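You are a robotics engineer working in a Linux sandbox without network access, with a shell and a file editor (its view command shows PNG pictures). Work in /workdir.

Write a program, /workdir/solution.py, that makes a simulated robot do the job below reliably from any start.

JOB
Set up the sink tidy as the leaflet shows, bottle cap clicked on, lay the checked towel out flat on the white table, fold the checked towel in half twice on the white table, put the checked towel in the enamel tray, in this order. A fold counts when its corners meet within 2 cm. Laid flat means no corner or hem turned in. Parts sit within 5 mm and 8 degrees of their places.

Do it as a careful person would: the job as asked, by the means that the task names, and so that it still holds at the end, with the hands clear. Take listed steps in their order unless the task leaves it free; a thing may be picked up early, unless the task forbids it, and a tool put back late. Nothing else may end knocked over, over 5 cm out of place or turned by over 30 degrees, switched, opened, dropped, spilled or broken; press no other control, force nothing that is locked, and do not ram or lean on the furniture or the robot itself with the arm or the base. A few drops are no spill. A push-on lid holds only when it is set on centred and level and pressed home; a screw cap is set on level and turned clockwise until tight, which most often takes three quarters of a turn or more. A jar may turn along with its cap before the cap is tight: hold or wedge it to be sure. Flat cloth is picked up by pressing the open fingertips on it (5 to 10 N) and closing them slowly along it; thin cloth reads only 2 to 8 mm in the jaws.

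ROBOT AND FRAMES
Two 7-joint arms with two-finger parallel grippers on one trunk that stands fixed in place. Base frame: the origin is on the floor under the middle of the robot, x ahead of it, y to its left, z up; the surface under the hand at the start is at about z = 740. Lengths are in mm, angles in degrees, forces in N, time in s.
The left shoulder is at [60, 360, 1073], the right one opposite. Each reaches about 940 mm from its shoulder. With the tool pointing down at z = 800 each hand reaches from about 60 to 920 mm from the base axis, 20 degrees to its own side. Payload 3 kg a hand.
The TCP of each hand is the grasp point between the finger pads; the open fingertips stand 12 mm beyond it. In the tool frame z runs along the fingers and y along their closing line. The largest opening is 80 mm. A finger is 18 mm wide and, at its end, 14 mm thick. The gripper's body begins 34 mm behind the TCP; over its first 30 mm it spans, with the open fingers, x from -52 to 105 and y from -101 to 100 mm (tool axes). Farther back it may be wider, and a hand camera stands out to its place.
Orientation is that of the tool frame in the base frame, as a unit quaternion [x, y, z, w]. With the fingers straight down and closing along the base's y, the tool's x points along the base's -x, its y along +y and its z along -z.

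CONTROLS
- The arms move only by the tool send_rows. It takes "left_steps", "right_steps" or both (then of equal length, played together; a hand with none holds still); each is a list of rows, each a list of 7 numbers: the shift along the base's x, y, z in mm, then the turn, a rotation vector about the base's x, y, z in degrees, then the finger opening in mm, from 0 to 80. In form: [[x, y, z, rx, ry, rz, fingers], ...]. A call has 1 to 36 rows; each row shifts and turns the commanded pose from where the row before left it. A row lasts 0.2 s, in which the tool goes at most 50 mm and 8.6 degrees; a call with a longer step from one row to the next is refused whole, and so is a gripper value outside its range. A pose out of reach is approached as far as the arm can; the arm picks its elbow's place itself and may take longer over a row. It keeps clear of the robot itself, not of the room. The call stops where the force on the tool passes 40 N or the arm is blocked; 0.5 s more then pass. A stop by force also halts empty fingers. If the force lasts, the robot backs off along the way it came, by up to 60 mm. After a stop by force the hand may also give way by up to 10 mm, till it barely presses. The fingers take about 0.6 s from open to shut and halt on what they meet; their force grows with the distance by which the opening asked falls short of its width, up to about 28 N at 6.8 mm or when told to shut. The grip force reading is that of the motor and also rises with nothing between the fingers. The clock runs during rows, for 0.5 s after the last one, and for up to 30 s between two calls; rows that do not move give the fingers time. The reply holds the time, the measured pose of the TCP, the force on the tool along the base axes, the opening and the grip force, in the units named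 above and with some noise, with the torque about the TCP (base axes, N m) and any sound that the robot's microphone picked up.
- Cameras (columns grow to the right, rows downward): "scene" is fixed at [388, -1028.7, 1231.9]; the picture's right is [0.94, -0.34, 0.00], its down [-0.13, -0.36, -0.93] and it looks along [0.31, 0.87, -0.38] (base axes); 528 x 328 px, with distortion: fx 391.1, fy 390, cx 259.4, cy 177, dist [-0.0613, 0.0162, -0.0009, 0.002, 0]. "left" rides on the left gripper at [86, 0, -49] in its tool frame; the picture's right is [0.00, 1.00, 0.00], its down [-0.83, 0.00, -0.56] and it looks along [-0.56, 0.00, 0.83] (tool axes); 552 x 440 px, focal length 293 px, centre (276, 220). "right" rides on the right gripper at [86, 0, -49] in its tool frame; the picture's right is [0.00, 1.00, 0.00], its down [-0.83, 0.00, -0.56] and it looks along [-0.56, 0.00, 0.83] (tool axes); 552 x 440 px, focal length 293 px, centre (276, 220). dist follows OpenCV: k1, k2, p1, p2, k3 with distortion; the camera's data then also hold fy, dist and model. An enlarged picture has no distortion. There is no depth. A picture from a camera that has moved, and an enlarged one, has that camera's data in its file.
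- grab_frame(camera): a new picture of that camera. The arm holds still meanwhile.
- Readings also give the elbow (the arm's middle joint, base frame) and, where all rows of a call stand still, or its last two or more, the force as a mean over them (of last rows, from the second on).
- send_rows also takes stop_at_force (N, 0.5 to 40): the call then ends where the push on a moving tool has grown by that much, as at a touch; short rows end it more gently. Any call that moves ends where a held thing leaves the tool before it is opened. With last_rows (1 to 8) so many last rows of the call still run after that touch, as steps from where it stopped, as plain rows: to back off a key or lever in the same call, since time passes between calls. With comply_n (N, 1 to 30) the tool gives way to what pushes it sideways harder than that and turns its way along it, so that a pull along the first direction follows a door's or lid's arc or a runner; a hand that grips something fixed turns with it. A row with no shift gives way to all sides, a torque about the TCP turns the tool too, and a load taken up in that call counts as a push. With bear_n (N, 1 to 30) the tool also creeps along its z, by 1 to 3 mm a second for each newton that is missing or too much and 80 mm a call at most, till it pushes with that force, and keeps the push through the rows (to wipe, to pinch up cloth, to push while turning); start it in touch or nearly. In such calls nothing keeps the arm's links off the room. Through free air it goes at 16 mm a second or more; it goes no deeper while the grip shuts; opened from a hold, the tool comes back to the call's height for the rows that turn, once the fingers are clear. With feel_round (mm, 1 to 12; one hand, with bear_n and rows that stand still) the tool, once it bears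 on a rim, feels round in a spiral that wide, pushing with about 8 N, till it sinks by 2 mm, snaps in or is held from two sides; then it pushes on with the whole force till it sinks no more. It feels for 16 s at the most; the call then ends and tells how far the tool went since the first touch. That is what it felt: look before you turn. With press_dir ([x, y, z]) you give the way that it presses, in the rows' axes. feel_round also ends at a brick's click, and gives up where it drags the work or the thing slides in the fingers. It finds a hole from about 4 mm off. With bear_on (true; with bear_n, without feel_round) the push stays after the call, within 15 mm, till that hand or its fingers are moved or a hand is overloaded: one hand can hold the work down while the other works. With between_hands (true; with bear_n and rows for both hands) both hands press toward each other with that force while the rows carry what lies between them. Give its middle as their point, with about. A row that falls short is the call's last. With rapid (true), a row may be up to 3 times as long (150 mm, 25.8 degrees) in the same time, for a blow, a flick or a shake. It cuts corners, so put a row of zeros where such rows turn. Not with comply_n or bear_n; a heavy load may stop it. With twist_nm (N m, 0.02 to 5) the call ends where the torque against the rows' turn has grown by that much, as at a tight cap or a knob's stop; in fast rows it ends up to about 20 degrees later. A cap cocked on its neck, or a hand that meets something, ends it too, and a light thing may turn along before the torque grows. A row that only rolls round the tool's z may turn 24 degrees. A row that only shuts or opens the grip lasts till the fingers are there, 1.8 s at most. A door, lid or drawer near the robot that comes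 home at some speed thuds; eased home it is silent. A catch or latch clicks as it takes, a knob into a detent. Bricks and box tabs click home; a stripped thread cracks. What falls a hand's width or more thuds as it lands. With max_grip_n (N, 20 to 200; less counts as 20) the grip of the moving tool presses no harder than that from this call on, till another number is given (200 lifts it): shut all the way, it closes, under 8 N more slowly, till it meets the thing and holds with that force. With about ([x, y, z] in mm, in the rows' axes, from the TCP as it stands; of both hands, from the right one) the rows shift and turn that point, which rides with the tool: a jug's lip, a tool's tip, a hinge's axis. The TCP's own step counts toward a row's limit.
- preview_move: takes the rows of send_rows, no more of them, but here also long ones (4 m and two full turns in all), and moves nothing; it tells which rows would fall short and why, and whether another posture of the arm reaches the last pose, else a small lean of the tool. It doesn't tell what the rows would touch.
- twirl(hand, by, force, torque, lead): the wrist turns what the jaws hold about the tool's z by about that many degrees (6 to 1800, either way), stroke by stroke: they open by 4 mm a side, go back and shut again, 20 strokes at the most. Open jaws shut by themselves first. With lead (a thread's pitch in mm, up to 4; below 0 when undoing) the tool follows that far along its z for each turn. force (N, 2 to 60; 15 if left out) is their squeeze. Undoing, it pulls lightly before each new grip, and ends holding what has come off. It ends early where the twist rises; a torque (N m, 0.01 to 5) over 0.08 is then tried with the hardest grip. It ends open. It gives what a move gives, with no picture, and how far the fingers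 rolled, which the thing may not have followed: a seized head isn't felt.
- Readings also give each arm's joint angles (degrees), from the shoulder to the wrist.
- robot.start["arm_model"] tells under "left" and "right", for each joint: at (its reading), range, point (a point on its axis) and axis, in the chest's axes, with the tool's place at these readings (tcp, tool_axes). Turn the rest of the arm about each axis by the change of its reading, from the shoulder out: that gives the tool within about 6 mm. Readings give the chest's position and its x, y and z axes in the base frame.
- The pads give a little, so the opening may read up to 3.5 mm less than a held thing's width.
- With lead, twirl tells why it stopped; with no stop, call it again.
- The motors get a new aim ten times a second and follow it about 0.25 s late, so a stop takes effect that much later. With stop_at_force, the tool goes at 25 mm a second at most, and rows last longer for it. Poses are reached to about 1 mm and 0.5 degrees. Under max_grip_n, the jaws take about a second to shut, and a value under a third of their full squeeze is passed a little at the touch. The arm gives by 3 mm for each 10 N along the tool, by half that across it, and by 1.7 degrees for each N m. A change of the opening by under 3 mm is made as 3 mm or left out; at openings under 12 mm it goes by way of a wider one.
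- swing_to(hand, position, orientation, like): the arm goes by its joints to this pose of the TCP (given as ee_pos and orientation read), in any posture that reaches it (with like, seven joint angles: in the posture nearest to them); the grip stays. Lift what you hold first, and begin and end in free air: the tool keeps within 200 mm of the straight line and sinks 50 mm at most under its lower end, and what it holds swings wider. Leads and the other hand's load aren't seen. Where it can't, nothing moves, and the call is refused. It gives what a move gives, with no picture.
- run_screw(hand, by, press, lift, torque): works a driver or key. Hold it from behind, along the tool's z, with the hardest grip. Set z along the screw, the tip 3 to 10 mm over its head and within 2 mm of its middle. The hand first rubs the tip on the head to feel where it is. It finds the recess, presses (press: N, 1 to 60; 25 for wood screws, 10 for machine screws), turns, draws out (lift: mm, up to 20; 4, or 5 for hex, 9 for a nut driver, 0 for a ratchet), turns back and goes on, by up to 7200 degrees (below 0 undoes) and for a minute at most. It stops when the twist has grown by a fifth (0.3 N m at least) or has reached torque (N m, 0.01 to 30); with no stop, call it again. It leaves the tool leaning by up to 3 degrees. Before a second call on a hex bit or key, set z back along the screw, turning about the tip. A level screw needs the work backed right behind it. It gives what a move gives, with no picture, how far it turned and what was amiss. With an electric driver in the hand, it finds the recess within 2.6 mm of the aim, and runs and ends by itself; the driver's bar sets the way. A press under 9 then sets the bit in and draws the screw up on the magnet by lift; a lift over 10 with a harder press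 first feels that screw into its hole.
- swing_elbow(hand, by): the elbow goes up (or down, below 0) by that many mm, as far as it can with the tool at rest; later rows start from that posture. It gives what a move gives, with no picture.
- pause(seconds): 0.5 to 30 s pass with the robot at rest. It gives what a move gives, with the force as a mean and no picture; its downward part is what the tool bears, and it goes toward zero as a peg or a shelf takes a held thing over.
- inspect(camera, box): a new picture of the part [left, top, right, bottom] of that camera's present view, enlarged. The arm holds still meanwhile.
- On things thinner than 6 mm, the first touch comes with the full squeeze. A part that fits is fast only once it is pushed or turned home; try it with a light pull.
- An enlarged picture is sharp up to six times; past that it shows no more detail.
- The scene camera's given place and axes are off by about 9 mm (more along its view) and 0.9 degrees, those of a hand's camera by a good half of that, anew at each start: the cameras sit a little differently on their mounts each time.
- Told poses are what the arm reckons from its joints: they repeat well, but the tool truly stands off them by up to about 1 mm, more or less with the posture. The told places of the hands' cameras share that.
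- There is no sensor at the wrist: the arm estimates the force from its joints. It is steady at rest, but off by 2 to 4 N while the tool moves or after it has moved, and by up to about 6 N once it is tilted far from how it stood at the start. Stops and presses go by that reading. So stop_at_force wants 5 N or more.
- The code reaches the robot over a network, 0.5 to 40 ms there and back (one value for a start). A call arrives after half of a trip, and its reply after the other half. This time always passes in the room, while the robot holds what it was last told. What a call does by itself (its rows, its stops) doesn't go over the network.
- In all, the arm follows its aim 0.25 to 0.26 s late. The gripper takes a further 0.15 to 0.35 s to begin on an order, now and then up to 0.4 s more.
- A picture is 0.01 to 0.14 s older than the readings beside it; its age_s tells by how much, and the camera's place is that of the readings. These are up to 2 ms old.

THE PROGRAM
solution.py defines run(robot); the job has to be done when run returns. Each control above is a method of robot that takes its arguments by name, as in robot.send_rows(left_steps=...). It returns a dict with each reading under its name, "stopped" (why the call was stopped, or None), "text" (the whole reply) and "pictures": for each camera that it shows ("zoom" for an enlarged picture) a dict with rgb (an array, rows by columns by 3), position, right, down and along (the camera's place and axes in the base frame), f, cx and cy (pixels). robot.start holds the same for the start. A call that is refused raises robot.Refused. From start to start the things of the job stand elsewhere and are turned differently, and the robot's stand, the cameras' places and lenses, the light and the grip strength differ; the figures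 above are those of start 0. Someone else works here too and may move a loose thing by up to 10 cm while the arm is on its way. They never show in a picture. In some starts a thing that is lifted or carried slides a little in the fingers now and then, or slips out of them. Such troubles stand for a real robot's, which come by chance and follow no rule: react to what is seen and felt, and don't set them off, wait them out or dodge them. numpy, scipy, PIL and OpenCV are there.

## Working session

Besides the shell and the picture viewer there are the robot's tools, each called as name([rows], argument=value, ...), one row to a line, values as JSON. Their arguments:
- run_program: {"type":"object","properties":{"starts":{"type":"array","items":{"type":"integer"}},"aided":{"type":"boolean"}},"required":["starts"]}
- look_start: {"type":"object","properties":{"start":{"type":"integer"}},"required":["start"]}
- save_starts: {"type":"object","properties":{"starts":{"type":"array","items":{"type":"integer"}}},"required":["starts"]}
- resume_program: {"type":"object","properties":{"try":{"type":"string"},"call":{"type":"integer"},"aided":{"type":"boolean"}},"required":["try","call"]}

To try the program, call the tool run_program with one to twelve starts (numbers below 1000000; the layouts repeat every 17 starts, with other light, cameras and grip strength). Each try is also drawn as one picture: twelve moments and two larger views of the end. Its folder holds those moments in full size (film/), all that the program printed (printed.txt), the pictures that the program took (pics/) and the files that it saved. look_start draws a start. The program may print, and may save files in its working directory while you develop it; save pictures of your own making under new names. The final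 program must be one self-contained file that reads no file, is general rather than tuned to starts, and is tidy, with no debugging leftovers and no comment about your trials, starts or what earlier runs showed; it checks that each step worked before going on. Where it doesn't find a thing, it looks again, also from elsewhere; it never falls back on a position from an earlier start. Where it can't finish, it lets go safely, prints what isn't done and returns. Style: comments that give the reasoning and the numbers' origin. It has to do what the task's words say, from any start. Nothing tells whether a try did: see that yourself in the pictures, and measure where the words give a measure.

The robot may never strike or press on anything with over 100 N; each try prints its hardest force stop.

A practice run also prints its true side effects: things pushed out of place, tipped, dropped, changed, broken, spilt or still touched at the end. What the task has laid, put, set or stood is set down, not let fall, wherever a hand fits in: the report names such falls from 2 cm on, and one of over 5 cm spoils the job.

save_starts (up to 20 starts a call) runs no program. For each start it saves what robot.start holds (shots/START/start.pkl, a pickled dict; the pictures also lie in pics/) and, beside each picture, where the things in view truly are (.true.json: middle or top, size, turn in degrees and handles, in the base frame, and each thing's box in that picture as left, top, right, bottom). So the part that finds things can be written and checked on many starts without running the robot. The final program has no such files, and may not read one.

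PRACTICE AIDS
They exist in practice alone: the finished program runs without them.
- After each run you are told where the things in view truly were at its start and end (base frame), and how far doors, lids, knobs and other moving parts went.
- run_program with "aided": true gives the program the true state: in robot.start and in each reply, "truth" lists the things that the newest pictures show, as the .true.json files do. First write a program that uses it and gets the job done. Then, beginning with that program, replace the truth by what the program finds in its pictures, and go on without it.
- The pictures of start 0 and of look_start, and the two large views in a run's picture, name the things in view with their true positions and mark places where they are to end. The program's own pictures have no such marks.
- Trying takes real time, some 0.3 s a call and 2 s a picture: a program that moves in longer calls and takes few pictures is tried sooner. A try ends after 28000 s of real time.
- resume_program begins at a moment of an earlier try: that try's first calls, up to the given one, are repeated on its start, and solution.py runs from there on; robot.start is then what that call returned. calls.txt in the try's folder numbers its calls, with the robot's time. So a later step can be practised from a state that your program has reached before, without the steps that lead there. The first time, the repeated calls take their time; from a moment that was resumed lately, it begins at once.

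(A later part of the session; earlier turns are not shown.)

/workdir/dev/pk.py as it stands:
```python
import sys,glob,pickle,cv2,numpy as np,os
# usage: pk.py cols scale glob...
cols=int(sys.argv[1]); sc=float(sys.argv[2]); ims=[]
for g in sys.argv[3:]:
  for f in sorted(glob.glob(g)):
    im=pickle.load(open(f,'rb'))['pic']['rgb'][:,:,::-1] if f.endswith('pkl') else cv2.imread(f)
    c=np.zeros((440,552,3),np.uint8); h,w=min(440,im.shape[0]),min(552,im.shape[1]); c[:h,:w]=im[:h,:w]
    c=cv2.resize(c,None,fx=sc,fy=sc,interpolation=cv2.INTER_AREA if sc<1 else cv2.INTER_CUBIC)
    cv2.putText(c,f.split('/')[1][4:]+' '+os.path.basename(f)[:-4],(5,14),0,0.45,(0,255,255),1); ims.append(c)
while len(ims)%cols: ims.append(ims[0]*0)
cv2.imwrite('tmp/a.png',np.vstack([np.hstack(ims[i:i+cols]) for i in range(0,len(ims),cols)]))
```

View /workdir/start0/pics/000_scene.png

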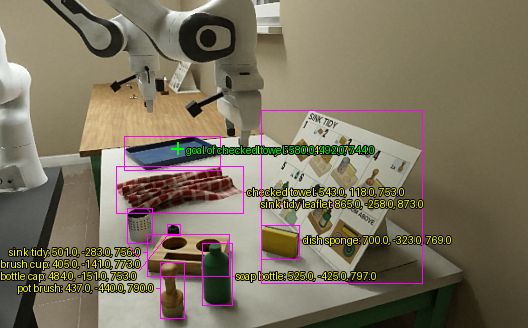

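```bash
cd /workdir; ls runs/024_start13; cat runs/024_start13/printed.txt; cat runs/024_start13/log.txt | cut -c1-220; ls runs/019_start1; ls shots; python3 dev/pk.py 4 0.7 'runs/024_start13/*.pkl'
```

```text
010_pleated.pkl
011_pass.pkl
012_drag.pkl
014_fold1.pkl
015_jog.pkl
016_jogged.pkl
017_jog1.pkl
018_jog.pkl
019_jogged.pkl
020_jog2.pkl
021_jog.pkl
022_jogged.pkl
023_jog1.pkl
024_jog.pkl
025_jogged.pkl
026_jog2.pkl
027_hang2.pkl
028_laid2.pkl
029_fold2.pkl
030_turned.pkl
032_pinned.pkl
033_regrip.pkl
034_hang3.pkl
035_loaded.pkl
calls.txt
film
film.png
log.txt
pics
printed.txt
solution.py
pass 0.94 z758 a168 n139; drag 1.0 z746 a179 n140 [511, 353, 509, 347]; 
hang [17.  2. -2.] [12. -3.  3.] FOLD1 ([16, 3], [13, 11]) 0.52 z756 a92 n73
  jog 5 3 ([17, 2], [13, 11]) bottom [0 0 2 0]  hem ([17, 2], [13, 11]) bottom [0 2 0 0]  jog 5 3 ([17, 2], [13, 11]) bottom [0 0 0 0]  hem ([17, 2], [13, 10]) bottom [0 0 0 0]
hang [[-6, 38], [2, -22], [7, -24], [-3, 9]] [27. 16.  0. 40.] laid [[-8, 7], [6, -5], [11, -22], [-8, 19]] FOLD2 60 (0, 0) 43 [[-8, 7], [4, -4], [11, -21], [-8, 18]] 0.28 z770 a48 n38
turned 43 [[-8, 7], [4, -4], [10, -22], [-7, 18]] regrip 30 5.7 42 LOADED 42 [[-9, 4], [6, 5], [11, -23], [-8, 14]] 0.26 z777 a39 n38
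   MOVED tray [564. 404. 740. -69.   0.   0.] [564. 703. 740. -69.   0.   0.] 
   tray [564. 703. 740. -69.   0.   0.] [564.         702.03457204] -69.0
  [48] towel pleated [[353, 10, 741], [668, -71, 741], [711, 141, 742], [395, 227, 741]] 780.0 0.39
   cloth 70475 48 True [356. 231.] -17 [[353.0, 11.0], [669.0, -70.0], [711.0, 140.0], [394.0, 234.0]]
   bear [[5.3, 5.3], [7.0, 6.7]] [np.float64(751.1), np.float64(750.1)] [[-0.05, 0.43, 0.04], [0.08, 0.14, -0.05]]
   held corner [2.6, 2.3]
   stretch 240 [-0.2, -0.0, 0.4, 1.1, 4.0]
  [105] towel pass [[319, -23, 741], [647, 1, 741], [631, 504, 741], [318, 491, 741]] 758.0 0.94
   cloth 168685 139 True [342. 530.] 0 [[321.0, -23.0], [648.0, 1.0], [631.0, 499.0], [320.0, 487.0]]
   bear [[2.1, 4.4], [4.2, 4.2]] [np.float64(752.2), np.float64(754.0)] [[0.0, 0.17, 0.01], [0.21, 0.1, -0.07]]
  [139] towel drag [[345, -20, 741], [698, -2, 741], [683, 507, 741], [336, 491, 741]] 746.0 1.0
   cloth 179371 140 True [359. 525.] 1 [[349.0, -22.0], [699.0, -2.0], [681.0, 505.0], [339.0, 486.0]]
   middles [680.  250.9] [354.  232.6] [690.5 252.5] [340.5 235.5]
   bear [[7.3, 8.0], [9.1, 9.1]] [np.float64(749.1), np.float64(749.9)] [[0.03, 0.24, -0.01], [0.01, 0.1, 0.12]]
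   held middle1 [2.6, 2.6]
  [171] towel hang1 [[373, 61, 778], [724, 61, 776], [736, 58, 779], [390, 63, 776]] 1033.0 0.07
   SHORT [498.0, 223.0, 1112.0, 180.0, 22.0, 0.0] ['right hand 9 (row 9: the arm is stretched; short by 9.0 mm and 7.0 degrees)']
  [199] towel fold1 [[373, 104, 742], [726, 102, 741], [739, 113, 744], [389, 107, 741]] 756.0 0.52
   cloth 92976 73 True [372. 263.] 0 [[375.0, 104.0], [741.0, 115.0], [742.0, 361.0], [379.0, 357.0]]
   bear [[1.3], [2.8]] [np.float64(753.9)] [[-0.17, -0.33, -0.01]]
  [226] towel jog1 [[374, 105, 742], [726, 102, 741], [739, 113, 744], [391, 107, 741]] 756.0 0.52
   cloth 92737 72 True [371. 264.] 0 [[377.0, 104.0], [740.0, 113.0], [742.0, 361.0], [379.0, 356.0]]
   bear [[2.1], [3.8]] [np.float64(754.0)] [[0.02, 0.02, 0.05]]
  [246] towel jog2 [[374, 105, 742], [726, 104, 741], [739, 115, 744], [391, 107, 741]] 756.0 0.52
   cloth 92510 72 True [371. 263.] 0 [[377.0, 105.0], [741.0, 116.0], [742.0, 361.0], [379.0, 356.0]]
   bear [[2.4], [4.3]] [np.float64(755.4)] [[-0.06, -0.24, 0.02]]
  [271] towel jog1 [[374, 105, 742], [726, 104, 741], [739, 115, 744], [391, 107, 741]] 756.0 0.52
   cloth 92478 72 True [371. 264.] 1 [[378.0, 104.0], [741.0, 116.0], [742.0, 361.0], [378.0, 355.0]]
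   bear [[1.7], [2.9]] [np.float64(754.8)] [[0.03, 0.12, 0.05]]
  [290] towel jog2 [[374, 105, 742], [726, 105, 741], [739, 115, 744], [391, 107, 741]] 756.0 0.52
   cloth 92498 72 True [372. 264.] 1 [[376.0, 105.0], [740.0, 115.0], [742.0, 361.0], [378.0, 356.0]]
   bear [[15.1, 13.6], [17.5, 16.1]] [np.float64(753.1), np.float64(753.7)] [[0.11, 0.48, 0.1], [-0.13, -0.09, 0.01]]
   held middle2 [3.4, 4.2]
  [318] towel hang2 [[646, -3, 809], [706, 5, 798], [708, 10, 782], [675, 0, 822]] 971.0 0.09
  [327] towel laid2 [[641, -10, 741], [653, 4, 742], [670, 9, 744], [629, -9, 743]] 829.0 0.23
  [345] towel fold2 [[642, -12, 741], [653, 0, 744], [670, 6, 744], [631, -12, 743]] 770.0 0.28
   cloth 48449 38 True [195. 268.] 2 [[484.0, -16.0], [671.0, 8.0], [661.0, 257.0], [488.0, 246.0]]
   bear [[4.7], [6.9]] [np.float64(752.7)] [[0.03, 0.32, -0.01]]
  [380] towel turned [[543, 88, 741], [558, 82, 744], [570, 67, 744], [540, 98, 743]] 770.0 0.29
   cloth 48118 39 False [268. 195.] 21 [[572.0, 68.0], [790.0, 153.0], [736.0, 320.0], [488.0, 236.0]]
   MOVED tray [564. 703. 740. -69.   0.   0.] [564. 402. 740. -69.   0.   0.] 
   tray [564. 402. 740. -69.   0.   0.] [564. 404.] -69.0
   bear [[7.5], [10.0]] [np.float64(752.6)] [[-0.27, 0.06, -0.06]]
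   MOVED tray [564. 402. 740. -69.   0.   0.] [578. 359. 780. -68.   0.   0.] regrip
   TILT tray 3 regrip
  [415] towel regrip [[545, 84, 741], [560, 88, 746], [572, 64, 744], [542, 94, 743]] 805.0 0.23
   MOVED tray [578. 359. 780. -68.   0.   0.] [500. 543. 740. -68.   0.   0.] loaded
  [426] towel loaded [[476, 251, 741], [489, 258, 746], [504, 233, 743], [473, 261, 743]] 777.0 0.26
001_survey.pkl
002_survey.pkl
003_survey.pkl
004_survey.pkl
005_tidy_orbit.pkl
006_tidy_orbit.pkl
007_tidy_orbit.pkl
008_tidy_orbit.pkl
009_sponge_orbit.pkl
010_sponge_orbit.pkl
011_sponge_orbit.pkl
012_sponge_hover.pkl
013_sponge_open.pkl
014_sponge_shut.pkl
015_sponge_over.pkl
016_sponge_in.pkl
017_sponge_done.pkl
018_cup_orbit.pkl
019_cup_orbit.pkl
020_cup_orbit.pkl
021_cup_hover.pkl
022_cup_open.pkl
023_cup_shut.pkl
024_cup_over.pkl
025_cup_in.pkl
026_cup_done.pkl
027_brush_orbit.pkl
028_brush_orbit.pkl
029_brush_orbit.pkl
030_brush_hover.pkl
031_brush_open.pkl
032_brush_shut.pkl
033_brush_over.pkl
034_brush_in.pkl
035_brush_done.pkl
036_bottle_orbit.pkl
037_bottle_orbit.pkl
038_bottle_orbit.pkl
039_bottle_hover.pkl
040_bottle_open.pkl
041_bottle_shut.pkl
042_bottle_over.pkl
043_bottle_in.pkl
044_bottle_done.pkl
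045_cap_orbit.pkl
046_cap_orbit.pkl
047_cap_orbit.pkl
048_cap_hover.pkl
049_cap_open.pkl
050_cap_shut.pkl
051_cap_over.pkl
052_cap_in.pkl
053_cap_done.pkl
054_tray_orbit.pkl
055_tray_orbit.pkl
056_tray_orbit.pkl
057_tray_orbit.pkl
058_tray_hover.pkl
059_tray_slid.pkl
060_pleated.pkl
061_corner.pkl
062_corner.pkl
063_pass.pkl
064_corner.pkl
065_corner.pkl
066_corner.pkl
067_corner.pkl
068_corner.pkl
069_corner.pkl
070_pass.pkl
071_middle1.pkl
072_middle1.pkl
073_hang1.pkl
074_fold1.pkl
075_middle2.pkl
076_middle2.pkl
077_lifted.pkl
078_hang2.pkl
079_fold2.pkl
calls.txt
film
film.png
log.txt
pics
printed.txt
solution.py
0
1
10
11
12
13
14
15
16
2
3
4
5
6
7
8
9
```

View /workdir/tmp/a.png

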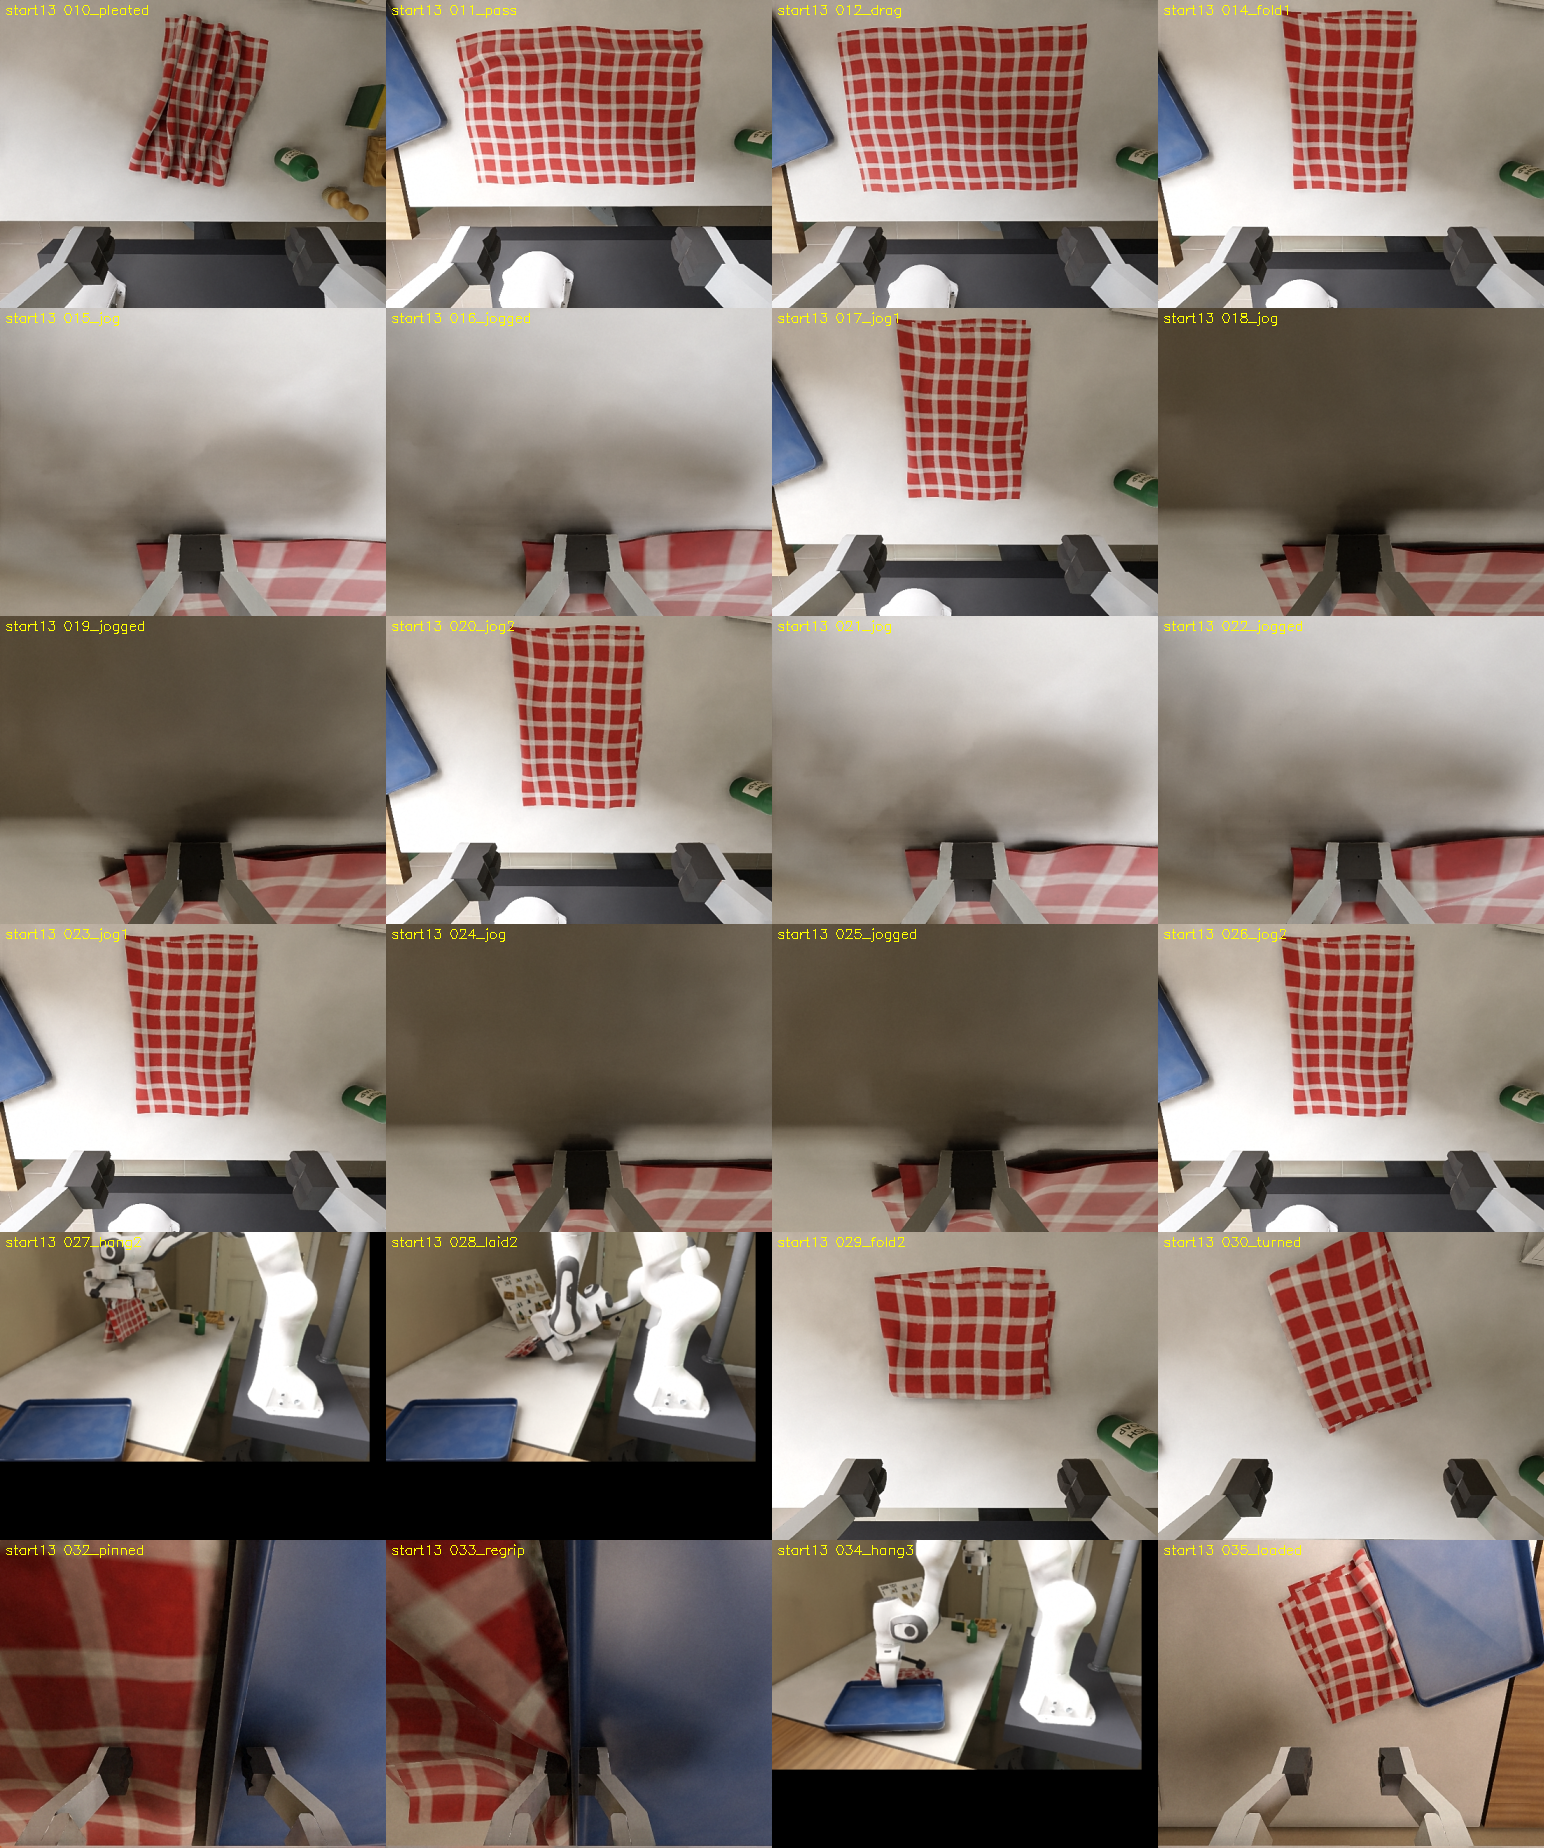

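```bash
cd /workdir; for f in e3 e4 e7 e8 f1 f2 f3 f4 g1 h1 h2; do echo "== $f: $(grep -oE '^def [a-z_0-9]+' dev/$f.py | cut -c5- | tr '\n' ' ')"; done; cat dev/f2.py | cut -c1-230; for r in 010 011 012 013 014 015 016; do for d in runs/${r}_*; do echo "$d: $(grep -iE 'fold' $d/printed.txt | head -3 | cut -c1-200 | tr '\n' '|')"; done; done
```

```text
== e3: run 
== e4: run run2 
== e7: run frame run2 
== e8: run frame run2 
== f1: run 
== f2: run frame run2 
== f3: run frame run2 
== f4: run 
== g1: see seat others plan travel orbit assemble pinch take let_go overview frame gaps slide towel run 
== h1: pinch take let_go overview gaps slide pair spread towel run 
== h2: bear approach take up to_z overview state spread4 slide pair far_spots draw_near spread smooth release rel towel run 
def run(robot):
    try: run2(robot)
    except GiveUp as e: print('GAVE UP', e)
def frame(c):
    nr, fr, fl, nl = near_far(c)
    u = unit(fr + fl - nr - nl); v = np.array([-u[1], u[0]])
    return nr, fr, fl, nl, u, v, bearing(u)
def run2(robot):
    rig = Rig(robot); T = truth(rig)
    front = T['white table']['top'][0] - 365
    rig.move({'left': pose((560, 330), 1100, 0, 25), 'right': pose((560, -300), 1100, 0, 25)})
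    snap(rig, 'left', 'survey'); truth(rig); snap(rig, 'right', 'survey'); truth(rig)
    left = max(rect(T[n]['centre'], T[n]['size'], T[n]['yaw'])[:, 1].max() for n in ('sink tidy', 'dish sponge', 'brush cup', 'pot brush', 'soap bottle', 'bottle cap'))
    yc = left + 345
    t = T['enamel tray']; c = np.array(t['centre'][:2]); a = t['yaw']; V = VARIANT.get(int(c[0]), 0)
    need = yc + 280 - rect(c, t['size'], a)[:, 1].min()
    print('front', front, 'yc', round(yc), 'slide', round(need), 'variant', V)
    if need > 0:
        p = c + 116 * heading(a); rig.grip['left'] = 30
        rig.move({'left': pose(p, 860, a + 90)}, {'left': pose(p, 763, a + 90), 'step': 25})
        rig.jaws(['left'], [0]); rig.shift(['left'], (0, need, 0), 25)
        rig.jaws(['left'], [30]); rig.shift(['left'], (0, 0, 150))
    c = np.array(T['checked towel']['corners']).mean(0)
    c = overview(rig, c[0], c[1], 'pleated')
    nr, fr, fl, nl, u, v, a = frame(c)
    over = max(np.linalg.norm(fr - 27 * u - SHOULDER['right']), np.linalg.norm(fl - 27 * u - SHOULDER['left'])) - 780
    if over > 0:
        print('drag', over)
        G = {'left': pose((nr + nl) / 2 + 60 * u, 880, a - 90)}
        rig.move(G); pinch(rig, G); rig.shift(['left'], (0, 0, 15)); rig.shift(['left'], (-over * 1.2 - 15, 0, 0), 15); rig.jaws(['left'], [40]); rig.shift(['left'], (0, 0, 150))
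        c = overview(rig, c.mean(0)[0] - over, c.mean(0)[1], 'pleated')
    def two(x, z, half, step, lean=0):
        return {'left': pose((x, yc + half), z, -90, 0, lean), 'right': pose((x, yc - half), z, 90, 0, -lean), 'step': step}
    def stretch(x, z, lean=0):
        st = rig.move(two(x, z, 244, 5, lean), stop_at_force=8); say(rig, 'stretched')
        return (rig.measured('left')[1] - rig.measured('right')[1]) / 2 - (8 if st else 3)
    for k in range(3):
        nr, fr, fl, nl, u, v, a = frame(c)
        if k % 2 == 0: G = {'left': pose(fl - 27 * u - 9 * v, 880, a - 90), 'right': pose(fr - 27 * u + 9 * v, 880, a + 90)}
        else: G = {'left': pose(nl + 27 * u - 9 * v, 880, a - 90), 'right': pose(nr + 27 * u + 9 * v, 880, a + 90)}
        half = max(170, np.linalg.norm(G['left'][:2] - G['right'][:2]) / 2 - 10)
        rig.move(G); snap(rig, 'left', 'corner'); snap(rig, 'right', 'corner')
        pinch(rig, G)
        if k % 2 == 0:
            rig.shift(HANDS, (-20, 0, 60), 20); held(rig, HANDS)
            rig.move(two(front + 120, 1080, half, 30), two(front - 15, 1120, half, 25))
            half = stretch(front - 15, 1120)
            rig.move(two(front - 15, 1020, half, 25), two(front + 200, 790, half, 25), two(front + 325, 770, half, 20), two(front + 333, 757, half, 8))
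        else:
            rig.shift(HANDS, (20, 0, 60), 20); held(rig, HANDS)
            rig.move(two(front + 200, 1130, half, 30, 20), two(front + 380, 1130, half, 30, 35))
            half = stretch(front + 380, 1130, 35)
            rig.move(two(front + 330, 1080, half, 25, 30), two(front + 80, 800, half, 25), two(front + 40, 770, half, 15), two(front + 35, 757, half, 8))
        rig.jaws(HANDS, [20, 40]); rig.shift(HANDS, (0, 0, 120))
        c = overview(rig, front + 185, yc, 'pass')
        if T['checked towel']['lies_open'] > 0.96 and c[:, 2].max() < 747: break
    nr, fr, fl, nl, u, v, a = frame(c)
    def gap(c): return [round(float(np.linalg.norm(c[i] - c[j]))) for i, j in ((0, 1), (3, 2), (0, 3), (1, 2))]
    if V % 2 == 0:
        G = {'left': pose((nl + fl) / 2 - 12 * v, 880, a - 90), 'right': pose((nr + fr) / 2 + 12 * v, 880, a + 90)}
        half = np.linalg.norm(G['left'][:2] - G['right'][:2]) / 2 + 2
        rig.move(G); pinch(rig, G); rig.shift(HANDS, (0, 0, 40), 20); held(rig, HANDS)
        x = G['left'][0]
        rig.move(two(x, 960, half, 20), two(front + 30, 960, half, 20)); print('   hang', gap(tw(rig)))
        rig.move(two(front + 50, 920, half, 15), two(front + 190, 785, half, 15), two(front + 225, 759, half, 10))
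    else:
        G = {'left': pose(fl - 25 * u - 12 * v, 880, a - 90), 'right': pose(fr - 25 * u + 12 * v, 880, a + 90)}
        E = {'left': pose(nl + 12 * u - 12 * v, 880, a - 90), 'right': pose(nr + 12 * u + 12 * v, 880, a + 90)}
        rig.move(G); pinch(rig, G); rig.shift(HANDS, (-10, 0, 30), 15); held(rig, HANDS)
        def mix(s, z, lean, step): return {**{h: np.r_[(G[h] + s * (E[h] - G[h]))[:2], z, G[h][3], 0, lean * (1 if h == 'left' else -1)] for h in HANDS}, 'step': step}
        rig.move(mix(0.25, 850, 10, 20), mix(0.5, 885, 25, 20), mix(0.8, 830, 40, 20), mix(1, 775, 45, 12)); snap(rig, 'left', 'fold')
    rig.jaws(HANDS, [15, 36]); rig.shift(HANDS, (0, 0, 120))
    c = overview(rig, front + 185, yc, 'fold1'); print('FOLD1', gap(c))
    ends = near_far(c); o = np.argsort(c[:, 1]); r, l = c[o[:2], :2].mean(0), c[o[2:], :2].mean(0)
    v = unit(l - r); u = np.array([v[1], -v[0]]); a = bearing(u)
    r, l = r + 86 * u, l + 86 * u
    H = ['left']
    if V // 2 == 0:
        p = (r + l) / 2; G = {'left': pose(p, 880, a - 180)}
        rig.move(G); pinch(rig, G); rig.shift(H, (0, 0, 40), 20); held(rig, H)
        at = lambda s, z, step: {'left': pose(p + s * v, z, a - 180), 'step': step}
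        rig.move(at(0, 1040, 20), at(-130, 1040, 20)); print('   hang', gap(tw(rig))); snap(rig, 'scene')
        rig.move(at(-110, 1000, 15), at(110, 790, 15), at(150, 763, 10))
    else:
        p = r + 25 * v; q = l - 12 * v; G = {'left': pose(p, 880, a - 180)}
        rig.move(G); pinch(rig, G); rig.shift(H, (0, 10, 30), 15); held(rig, H)
        at = lambda s, z, lean, step: {'left': pose(p + s * (q - p), z, a - 180, 0, lean), 'step': step}
        rig.move(at(0.25, 880, 10, 20), at(0.5, 950, 25, 20), at(0.8, 860, 40, 20), at(1, 778, 45, 12)); snap(rig, 'left', 'fold')
    rig.jaws(H, [15, 36]); rig.shift(H, (0, 0, 120))
    c = overview(rig, front + 185, yc, 'fold2'); print('FOLD2', gap(c))
VARIANT = {580: 0, 650: 1, 685: 3, 478: 3, 630: 0, 690: 1, 564: 2}
runs/010_start6: FOLDED|
runs/011_start6: 
runs/012_start6: 
runs/013_start10: 
runs/013_start13: 
runs/013_start9: 
runs/014_start0: 
runs/014_start1: 
runs/014_start10: 
runs/014_start13:   [93] towel fold1 [[331, -16, 742], [332, -9, 741], [326, 503, 742], [325, 499, 742]] 765.0 0.51|FOLD1 [7, 4, 515, 512]|  [119] towel fold2 [[340, 444, 746], [467, 285, 764], [326, 492, 742], [324, 486, 743]] 779.0 0.26|
runs/014_start3: 
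runs/014_start6: 
runs/014_start9:   [90] towel fold1 [[379, -36, 745], [384, -33, 742], [377, 481, 741], [376, 479, 744]] 764.0 0.5|FOLD1 [7, 4, 515, 514]|  [125] towel fold2 [[415, 163, 741], [518, 110, 744], [490, 215, 741], [504, 180, 759]] 794.0 0.26|
runs/015_start0: 
runs/015_start12: 
runs/015_start13: 
runs/015_start16: 
runs/015_start5: 
runs/015_start6: 
runs/015_start7: 
runs/015_start9: 
runs/016_start13: 
```

```bash
cd /workdir; sed -n '/^def towel/,/^def run/p' dev/h1.py | cut -c1-250; for r in 017 018 019 020 021 022 023 024; do for d in runs/${r}_*; do echo "${d#runs/}: $(grep -ohE 'FOLD[12][^;]{0,110}' $d/printed.txt | cut -c1-95 | tr '\n' '|')"; done; done | grep FOLD
```

```text
def towel(rig, V):
    front = TRUTH['white table']['top'][0] - 365
    left = rect(W['tidy'], (156, 110), W['tidy'][3])[:, 1].max()
    yc = max(left + 355, 100)
    home = W['tray'].copy()
    rig.go('right', pose((480, -380), 1060, 45))
    views = orbit(rig, 'left', home[:3] + [0, 0, 28], 400, 4, 'tray_orbit', (20, 10, 30, 0), 120)
    p, q = fit('tray', home, views, {}, (0, 1, 3), (16, 9, 4, 2.5, 2, 2), MOUNT['left']); log('  calib', p - home, q, MOUNT['left'])
    need = yc + 290 - rect(home, (235, 320), home[3])[:, 1].min()
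    if need > 0: slide(rig, home[:2] + [0, need])
    c, t = overview(rig, np.array(TRUTH['checked towel']['corners']).mean(0)[:2], 'pleated')
    for k in range(4):
        flap = spread(rig, c, 1 if k % 2 == 0 else -1, front, yc, 40 if k == 0 else V['open'])
        c, t = overview(rig, np.array([front + 188, yc]), 'pass'); print('pass', round(flap), TRUTH['checked towel']['lies_open'], TRUTH['checked towel']['top_z'], c.area // 1000, c.checks, end='; ')
        if c.checks >= 138 and k >= V['least']: break
    f, n = (c.corner(1, 1) + c.corner(1, -1)) / 2, (c.corner(-1, 1) + c.corner(-1, -1)) / 2
    u = unit(f - n); a = bearing(u); f, n = c.spot_along(f, u, 40), c.spot_along(n, -u, 40)
    half = np.linalg.norm(f - n) / 2; m = (f + n) / 2
    z = take(rig, {'left': (pose(f, 870, a - 180), 40, 7), 'right': (pose(n, 870, a), 40, 7)}, 'middle1', 1, m)
    x = front + 188; y0 = yc - 130; row = lambda y, z, step: pair(np.array([x, y]), z, half, 0, step)
    rig.move(pair(m, 830, half, a, 15), pair(m, 1030, half, a, 20), row(y0 - 5, 1030, 15)); snap(rig, 'scene', 'hang1'); log('   hang', gaps(tw(rig)))
    rig.move(row(y0, 1000, 12), row(y0 + 205, 790, 15), row(y0 + 245, 768, 8))
    let_go(rig, z, 10, (0, 18))
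    c, t = overview(rig, np.array([x, y0 + 128]), 'fold1', 4); print('\nFOLD1', gaps(t)[2:4])
    l, r = (c.corner(1, 1) + c.corner(-1, 1)) / 2, (c.corner(1, -1) + c.corner(-1, -1)) / 2
    v = unit(l - r); a = bearing(v); kind, opening, press, inset = V['hem']; tw_ = (0, 90 if kind == 'across' else 0)
    l = c.spot_along(l, v, 40, 12); r = c.spot_along(r, -v, opening, inset) if kind == 'along' else r - v * (c.edge(r, -v) - inset)
    half = np.linalg.norm(l - r) / 2; m = (l + r) / 2
    z = take(rig, {'left': (pose(l, 870, a - 180), 40, 8), 'right': (pose(r, 870, a + tw_[1], 0, V['roll']), opening, press)}, 'middle2', 2, m)
    x = front + 175; y0 = left + 70; row = lambda y, z, step: pair(np.array([x, y]), z, half, 0, step, tw_)
    rig.move(pair(m, 830, half, a, 15, tw_)); see(rig, 'right', 'lifted')
    rig.move(pair(m, 960, half, a, 20, tw_), row(m[1], 960, 20), row(y0 - 5, 960, 15)); snap(rig, 'scene', 'hang2'); log('   hang', gaps(tw(rig)))
    rig.move(row(y0, 920, 12), row(y0 + 125, 795, 13), row(y0 + 160, 775, 8))
    let_go(rig, z, 14, (0, 18))
    c, t = overview(rig, np.array([x, y0 + 86]), 'fold2', 8); print('FOLD2', V['hem'], V['roll'], gaps(t))
    if max(gaps(t)) > 60: return
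    slide(rig, np.array([front + 185, c.outline[:, 1].max() + 50 + 117 + 160 * abs(np.cos(np.radians(home[3])))]))
    f, n = c.corner(1, 1) - 14 * c.ahead, c.corner(-1, 1) + 14 * c.ahead
    f, n = (p + (c.edge(p, c.left) - V['load']) * c.left for p in (f, n))
    half = np.linalg.norm(f - n) / 2; m = (f + n) / 2; a = bearing(f - n)
    z = take(rig, {'left': (pose(f, 870, a - 180), 50, 10), 'right': (pose(n, 870, a), 50, 10)}, 'edge', 4, c.middle)
    t = W['tray']; b = t[3] + 90; v = heading(b + 90)
    rig.move(pair(m, 815, half, a, 12), pair(t[:2] - 110 * v, 830, half, b, 14), pair(t[:2] + 60 * v, 820, half, b, 14), pair(t[:2] + 80 * v, 785, half, b, 8))
    snap(rig, 'scene', 'hang3')
    let_go(rig, z, 16, (0, 0))
    c, t = overview(rig, t[:2], 'loaded', 12); print('LOADED', gaps(t), TRUTH['checked towel']['top_z'])
    slide(rig, home[:2]); overview(rig, home[:2], 'end', 12)
HEM = [('along', 80, 10, 12), ('along', 60, 20, 12), ('along', 80, 20, 12), ('across', 50, 10, 5), ('across', 70, 14, 14), ('across', 40, 14, 10)]
TIDYX = [501, 646, 609, 547, 568, 578, 513, 502, 617, 607, 581, 556, 569, 422, 651, 461, 671]
ORDER = [1, 3, 4, 6, 7, 8, 9, 11, 12, 13, 15, 16, 0, 2, 5, 10, 14]
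def run(robot):
017_start0: FOLD1 [350, 351, 16, 13, 363, 338]|FOLD2 [14, 191, 217, 361, 348, 231]|
017_start5: FOLD1 [351, 349, 18, 21, 367, 333]|FOLD2 [31, 129, 348, 286, 308, 336]|
019_start1: FOLD1 [19, 26]|FOLD2 ('along', 80, 10, 12) 0 [23, 52, 18, 46, 69, 10]|
019_start11: FOLD1 [22, 36]|FOLD2 ('along', 60, 20, 12) 0 [20, 42, 18, 42, 55, 3]|
019_start12: FOLD1 [19, 28]|FOLD2 ('along', 80, 20, 12) 0 [21, 32, 13, 21, 40, 18]|
019_start13: FOLD1 [77, 25]|FOLD2 ('across', 50, 10, 5) 3 [50, 99, 334, 281, 278, 349]|
019_start15: FOLD1 [22, 29]|FOLD2 ('across', 70, 14, 14) 3 [29, 197, 156, 342, 348, 157]|
019_start16: FOLD1 [35, 73]|FOLD2 ('across', 40, 14, 10) 3 [36, 151, 172, 278, 292, 173]|
019_start3: FOLD1 [19, 23]|FOLD2 ('along', 60, 20, 12) 0 [17, 175, 329, 246, 253, 331]|
019_start4: FOLD1 [20, 23]|FOLD2 ('along', 80, 20, 12) 0 [26, 48, 10, 25, 50, 29]|
019_start6: FOLD1 [86, 42]|FOLD2 ('across', 50, 10, 5) 0 [86, 158, 142, 206, 290, 76]|
019_start7: FOLD1 [10, 11]|FOLD2 ('across', 70, 14, 14) 0 [118, 98, 38, 29, 135, 83]|
019_start8: FOLD1 [43, 65]|FOLD2 ('across', 40, 14, 10) 0 [81, 170, 25, 99, 174, 86]|
020_start1: FOLD1 push [56. 44.] [ 57. 104.] 0.58 z759 a91 n79|FOLD2 wipe 174 [[-47, -18], [-75, 2], [96, -10], [25, 26]] 0.29 z783 a47 n42|
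020_start12: FOLD1 roll [-7. 15.] [-10. -10.] 0.5 z772 a86 n71|FOLD2 open 46 [[-24, 14], [16, -7], [2, -7], [6, 1]] 0.19 z786 a29 n27|
020_start13: FOLD1 push [-31.  18.] [-27. -42.] 0.52 z763 a87 n71|FOLD2 roll 65 [[-16, 16], [40, -17], [-19, -4], [-5, 6]] 0.27 z775 a44 n39|
020_start15: FOLD1 wipe [65. 30.] [71. 79.] 0.55 z762 a81 n68|FOLD2 roll 135 [[-39, -43], [-50, -2], [77, 26], [13, 20]] 0.23 z793 a38 n38|
020_start4: FOLD1 wipe [-12.  19.] [-19.   9.] 0.51 z761 a88 n74|FOLD2 wipe 57 [[-24, 30], [14, -13], [-1, -11], [10, -6]] 0.17 z796 a27 n29|
020_start7: FOLD1 open [-13.  20.] [-17.  -7.] 0.5 z758 a86 n71|FOLD2 open 48 [[-25, 14], [13, -15], [-6, -16], [18, 18]] 0.27 z772 a45 n45|
021_start7: FOLD1 push [-44.  56.] [ 1. 46.] 0.31 z791 a52 n45|FOLD2 push 206 [[-14, 58], [-98, -13], [7, -2], [105, -43]] 0.25 z798 a42 n37|
022_start0: FOLD1 push [-9.  7.] [ -9. -29.] 0.52 z757 a91 n76|FOLD2 wipe 43 [[-4, 21], [23, -11], [-7, -5], [-12, -5]] 0.27 z768 a46 n40|
022_start1: FOLD1 push [2. 1.] [ 8. 20.] 0.2 z780 a29 n30|FOLD2 wipe 100 [[-29, -7], [-19, -34], [70, 5], [-22, 36]] 0.15 z806 a23 n25|
022_start13: FOLD1 push [ 24. -14.] [ 11. -27.] 0.54 z756 a94 n75|FOLD2 open 61 [[16, 33], [19, -24], [-30, -7], [-5, -2]] 0.26 z784 a45 n32|
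022_start15: FOLD1 open [30. 63.] [1. 8.] 0.25 z778 a41 n28|FOLD2 push 96 [[-15, -28], [-9, -19], [39, -17], [-15, 63]] 0.14 z815 a23 n23|
022_start3: FOLD1 open [54. 34.] [ 2. 34.] 0.25 z788 a38 n34|FOLD2 open 195 [[-111, 1], [74, -60], [67, 68], [-29, -9]] 0.19 z790 a30 n32|
022_start4: FOLD1 open [35. 19.] [19.  7.] 0.22 z775 a33 n32|FOLD2 open 201 [[-88, 53], [41, -58], [91, -39], [-45, 43]] 0.17 z794 a26 n25|
022_start7: FOLD1 push [-12.  28.] [-16.  33.] 0.21 z774 a33 n28|FOLD2 push 94 [[-15, -7], [21, -33], [23, -6], [-29, 46]] 0.12 z806 a17 n19|
023_start12: FOLD1 push [17.  4.] [16. 16.] 0.52 z758 a92 n72|FOLD2 open 50 [[-10, 18], [0, -9], [15, -25], [-4, 16]] 0.28 z774 a46 n43|
023_start13: FOLD1 push [13. 13.] [11. 16.] 0.52 z758 a92 n69|FOLD2 push 47 [[-10, 18], [-7, -7], [11, -24], [5, 13]] 0.29 z770 a48 n45|
023_start15: FOLD1 push [18.  1.] [21.  8.] 0.52 z756 a91 n73|FOLD2 push 43 [[-9, 13], [0, -5], [16, -22], [-7, 13]] 0.28 z779 a45 n42|
023_start4: FOLD1 push [19.  1.] [18. 14.] 0.53 z757 a92 n74|FOLD2 wipe 62 [[-21, 15], [0, 3], [27, -26], [-6, 7]] 0.29 z766 a48 n37|
023_start7: FOLD1 push [ 29. -17.] [28.  9.] 0.53 z758 a93 n81|FOLD2 open 82 [[-27, 37], [20, -31], [-1, -17], [8, 11]] 0.26 z782 a44 n44|
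024_start0: FOLD1 ([17, 6], [17, 6]) 0.52 z757 a91 n72|FOLD2 45 (0, 0) 48 [[-18, 16], [6, -2], [16, -18], [-4, 4]] 0.22 z791 a37 n29|
024_start12: FOLD1 ([19, 5], [18, 10]) 0.53 z759 a91 n74|FOLD2 0 (13, 13) 47 [[-18, 4], [3, 6], [24, -17], [-10, 7]] 0.28 z769 a47 n36|
024_start13: FOLD1 ([16, 3], [13, 11]) 0.52 z756 a92 n73|FOLD2 60 (0, 0) 43 [[-8, 7], [4, -4], [11, -21], [-8, 18]] 0.28 z770 a48 n38|
024_start4: FOLD1 ([18, 1], [16, 13]) 0.53 z757 a92 n73|FOLD2 45 (0, 0) 52 [[-12, 11], [3, -6], [16, -26], [-7, 21]] 0.29 z767 a47 n40|
024_start6: FOLD1 ([-34, 6], [-35, -58]) 0.54 z759 a94 n76|FOLD2 45 (0, 0) 77 [[8, 0], [22, -15], [-39, 29], [10, -15]] 0.29 z766 a47 n43|
024_start7: FOLD1 ([19, 5], [22, 12]) 0.53 z759 a92 n74|FOLD2 0 (13, 13) 60 [[-20, 5], [3, 11], [30, -28], [-13, 12]] 0.28 z767 a47 n38|
024_start9: FOLD1 ([16, 6], [14, 9]) 0.52 z755 a91 n74|FOLD2 0 (13, 13) 41 [[-22, 9], [-4, 3], [16, -7], [10, -5]] 0.26 z771 a43 n34|
```

```bash
cd /workdir; cat dev/e7.py | cut -c1-200; for r in 010 011 012; do echo == $r; cat runs/${r}_start6/printed.txt | cut -c1-170 | grep -v '^\[' | tail -12; done
```

```text
def run(robot):
    try: run2(robot)
    except SystemExit as e: print(e)
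def frame(p, q):
    u = (q - p)[:2]; u = u / np.linalg.norm(u)
    return u, np.array([-u[1], u[0]]), np.degrees(np.arctan2(u[1], u[0]))
def run2(robot):
    b = Bot(robot)
    t = b.truth()['enamel tray']; c = np.array(t['centre']); a = t['yaw']
    p = c + rz(a) @ [116, 0, 0]
    b.go('left', [*p[:2], 800], a + 90, g=30); b.go('left', [*p[:2], 763]); b.grip_to('left', 0)
    b.go('left', [p[0], p[1] + 150, 763], step=25); b.grip_to('left', 30); b.go('left', [p[0], p[1] + 150, 900])
    c = b.towel()
    ex, ey, a = frame(c[0], c[1])
    pr = c[1][:2] - 28 * ex + 15 * ey
    pl = c[2][:2] - 28 * ex - 15 * ey
    b.both(([*pl, 900], a - 90, 0), ([*pr - [0, 50], 950], a + 90, 0))
    b.pinch2('left', pl, a - 90); b.snap('left'); b.towel()
    b.go('left', b.pos('left') + [0, 40, 50], step=20); c = b.towel()
    pr = c[1][:2] - 28 * ex + 15 * ey
    b.pinch2('right', pr, a + 90); b.snap('right'); b.towel()
    yc = 170
    def two(x, z, half, step, pitch=0):
        b.both(([x, yc + half, z], -90, pitch), ([x, yc - half, z], 90, pitch), step=step); b.towel()
    two(520, 1100, 170, 25)
    two(330, 1100, 228, 20); b.snap('scene'); b.snap('left'); b.say('hang')
    two(330, 1055, 228, 15)
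    two(600, 785, 228, 20); b.snap('scene')
    two(620, 757, 228, 10); b.snap('left')
    b.open2(36); b.towel()
    two(620, 850, 228, 20)
    c = b.top(470, yc); print('FLAT')
    m0 = (c[0] + c[3])[:2] / 2; m1 = (c[1] + c[2])[:2] / 2
    u, v, a = frame(m0, m1)
    pn, pf = m0 + 18 * u, m1 - 18 * u
    b.both(([*pf, 900], a - 180, 0), ([*pn - [0, 50], 900], a, 0))
    b.pinch2('left', pf, a - 180); b.towel()
    b.pinch2('right', pn, a); b.towel()
    def two(s, z, step):
        b.both(([*pf + s * v, z], a - 180, 0), ([*pn + s * v, z], a, 0), step=step); b.towel()
    two(0, 960, 15); b.snap('scene'); b.say('up')
    two(0, 1010, 15); b.snap('scene')
    two(-120, 1010, 15); b.snap('scene')
    two(-120, 990, 15)
    two(110, 775, 15); b.snap('scene')
    two(125, 758, 10); b.snap('left')
    b.open2(36); b.towel()
    two(125, 900, 20)
    c = b.top(470, yc); print('FOLDED')
== 010
   towel  ([[316.0, -76.0, 741.0], [666.0, -59.0, 741.0], [672.0, 406.0, 743.0], [334.0, 406.0, 741.0]], 759.0, 0.92)
   towel  ([[307.0, -57.0, 741.0], [659.0, -60.0, 741.0], [668.0, 408.0, 741.0], [327.0, 413.0, 741.0]], 759.0, 0.91)
   towel  ([[306.0, 106.0, 741.0], [654.0, 100.0, 741.0], [671.0, 253.0, 741.0], [326.0, 265.0, 741.0]], 959.0, 0.31)
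   towel  ([[311.0, 174.0, 780.0], [654.0, 157.0, 778.0], [673.0, 179.0, 765.0], [331.0, 153.0, 757.0]], 1010.0, 0.12)
   towel  ([[306.0, 44.0, 779.0], [653.0, 43.0, 778.0], [672.0, 58.0, 765.0], [329.0, 47.0, 755.0]], 1011.0, 0.11)
   towel  ([[308.0, 48.0, 759.0], [654.0, 42.0, 758.0], [669.0, 85.0, 748.0], [327.0, 61.0, 744.0]], 990.0, 0.14)
   towel  ([[304.0, 55.0, 741.0], [656.0, 58.0, 741.0], [662.0, 114.0, 741.0], [324.0, 72.0, 741.0]], 776.0, 0.49)
   towel  ([[302.0, 69.0, 741.0], [654.0, 70.0, 741.0], [661.0, 108.0, 743.0], [320.0, 84.0, 741.0]], 764.0, 0.49)
   towel  ([[301.0, 70.0, 741.0], [652.0, 66.0, 741.0], [661.0, 107.0, 741.0], [320.0, 85.0, 741.0]], 771.0, 0.47)
   towel  ([[301.0, 70.0, 741.0], [652.0, 66.0, 741.0], [661.0, 107.0, 741.0], [320.0, 85.0, 741.0]], 771.0, 0.48)
   towel top ([[301.0, 70.0, 741.0], [652.0, 66.0, 741.0], [661.0, 107.0, 741.0], [320.0, 85.0, 741.0]], 771.0, 0.48)
FOLDED
== 011
   towel  ([[308.0, -74.0, 741.0], [656.0, -73.0, 741.0], [651.0, 405.0, 748.0], [331.0, 404.0, 741.0]], 761.0, 0.92)
no cloth
== 012
z=753.8 F=[-0.1, -2.4, 8.7] T=[0.03, 0.08, -0.01] w=50.4 t=139.0 
up z=768.4 F=[-0.7, 0.3, -0.5] T=[-0.08, -0.01, -0.01] w=2.3 t=146.0 
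--- 630 60 26 3 8
tilt [-0.08 -0.08  0.08]
z=758.0 F=[-0.1, -1.0, 0.1] T=[0.11, 0.04, 0.03] w=26.4 t=152.2 
z=756.2 F=[0.2, -1.1, 0.2] T=[0.08, 0.09, 0.04] w=26.4 t=152.9 
z=754.8 F=[0.1, -0.7, 0.1] T=[0.02, 0.07, 0.08] w=26.4 t=153.7 
z=753.9 F=[-0.1, -0.1, 1.5] T=[-0.05, 0.09, 0.1] w=26.4 t=154.4 
z=753.7 F=[-0.6, -0.6, 3.7] T=[-0.05, 0.11, 0.11] w=26.4 t=155.1 
z=753.5 F=[-1.4, -2.1, 5.4] T=[0.05, 0.08, 0.09] w=26.4 t=155.8 
up z=768.6 F=[0.1, 0.1, -0.7] T=[-0.03, -0.08, -0.01] w=0.0 t=161.8 
   towel top ([[295.0, -81.0, 741.0], [641.0, -87.0, 741.0], [661.0, 403.0, 741.0], [331.0, 404.0, 741.0]], 758.0, 0.94)
```

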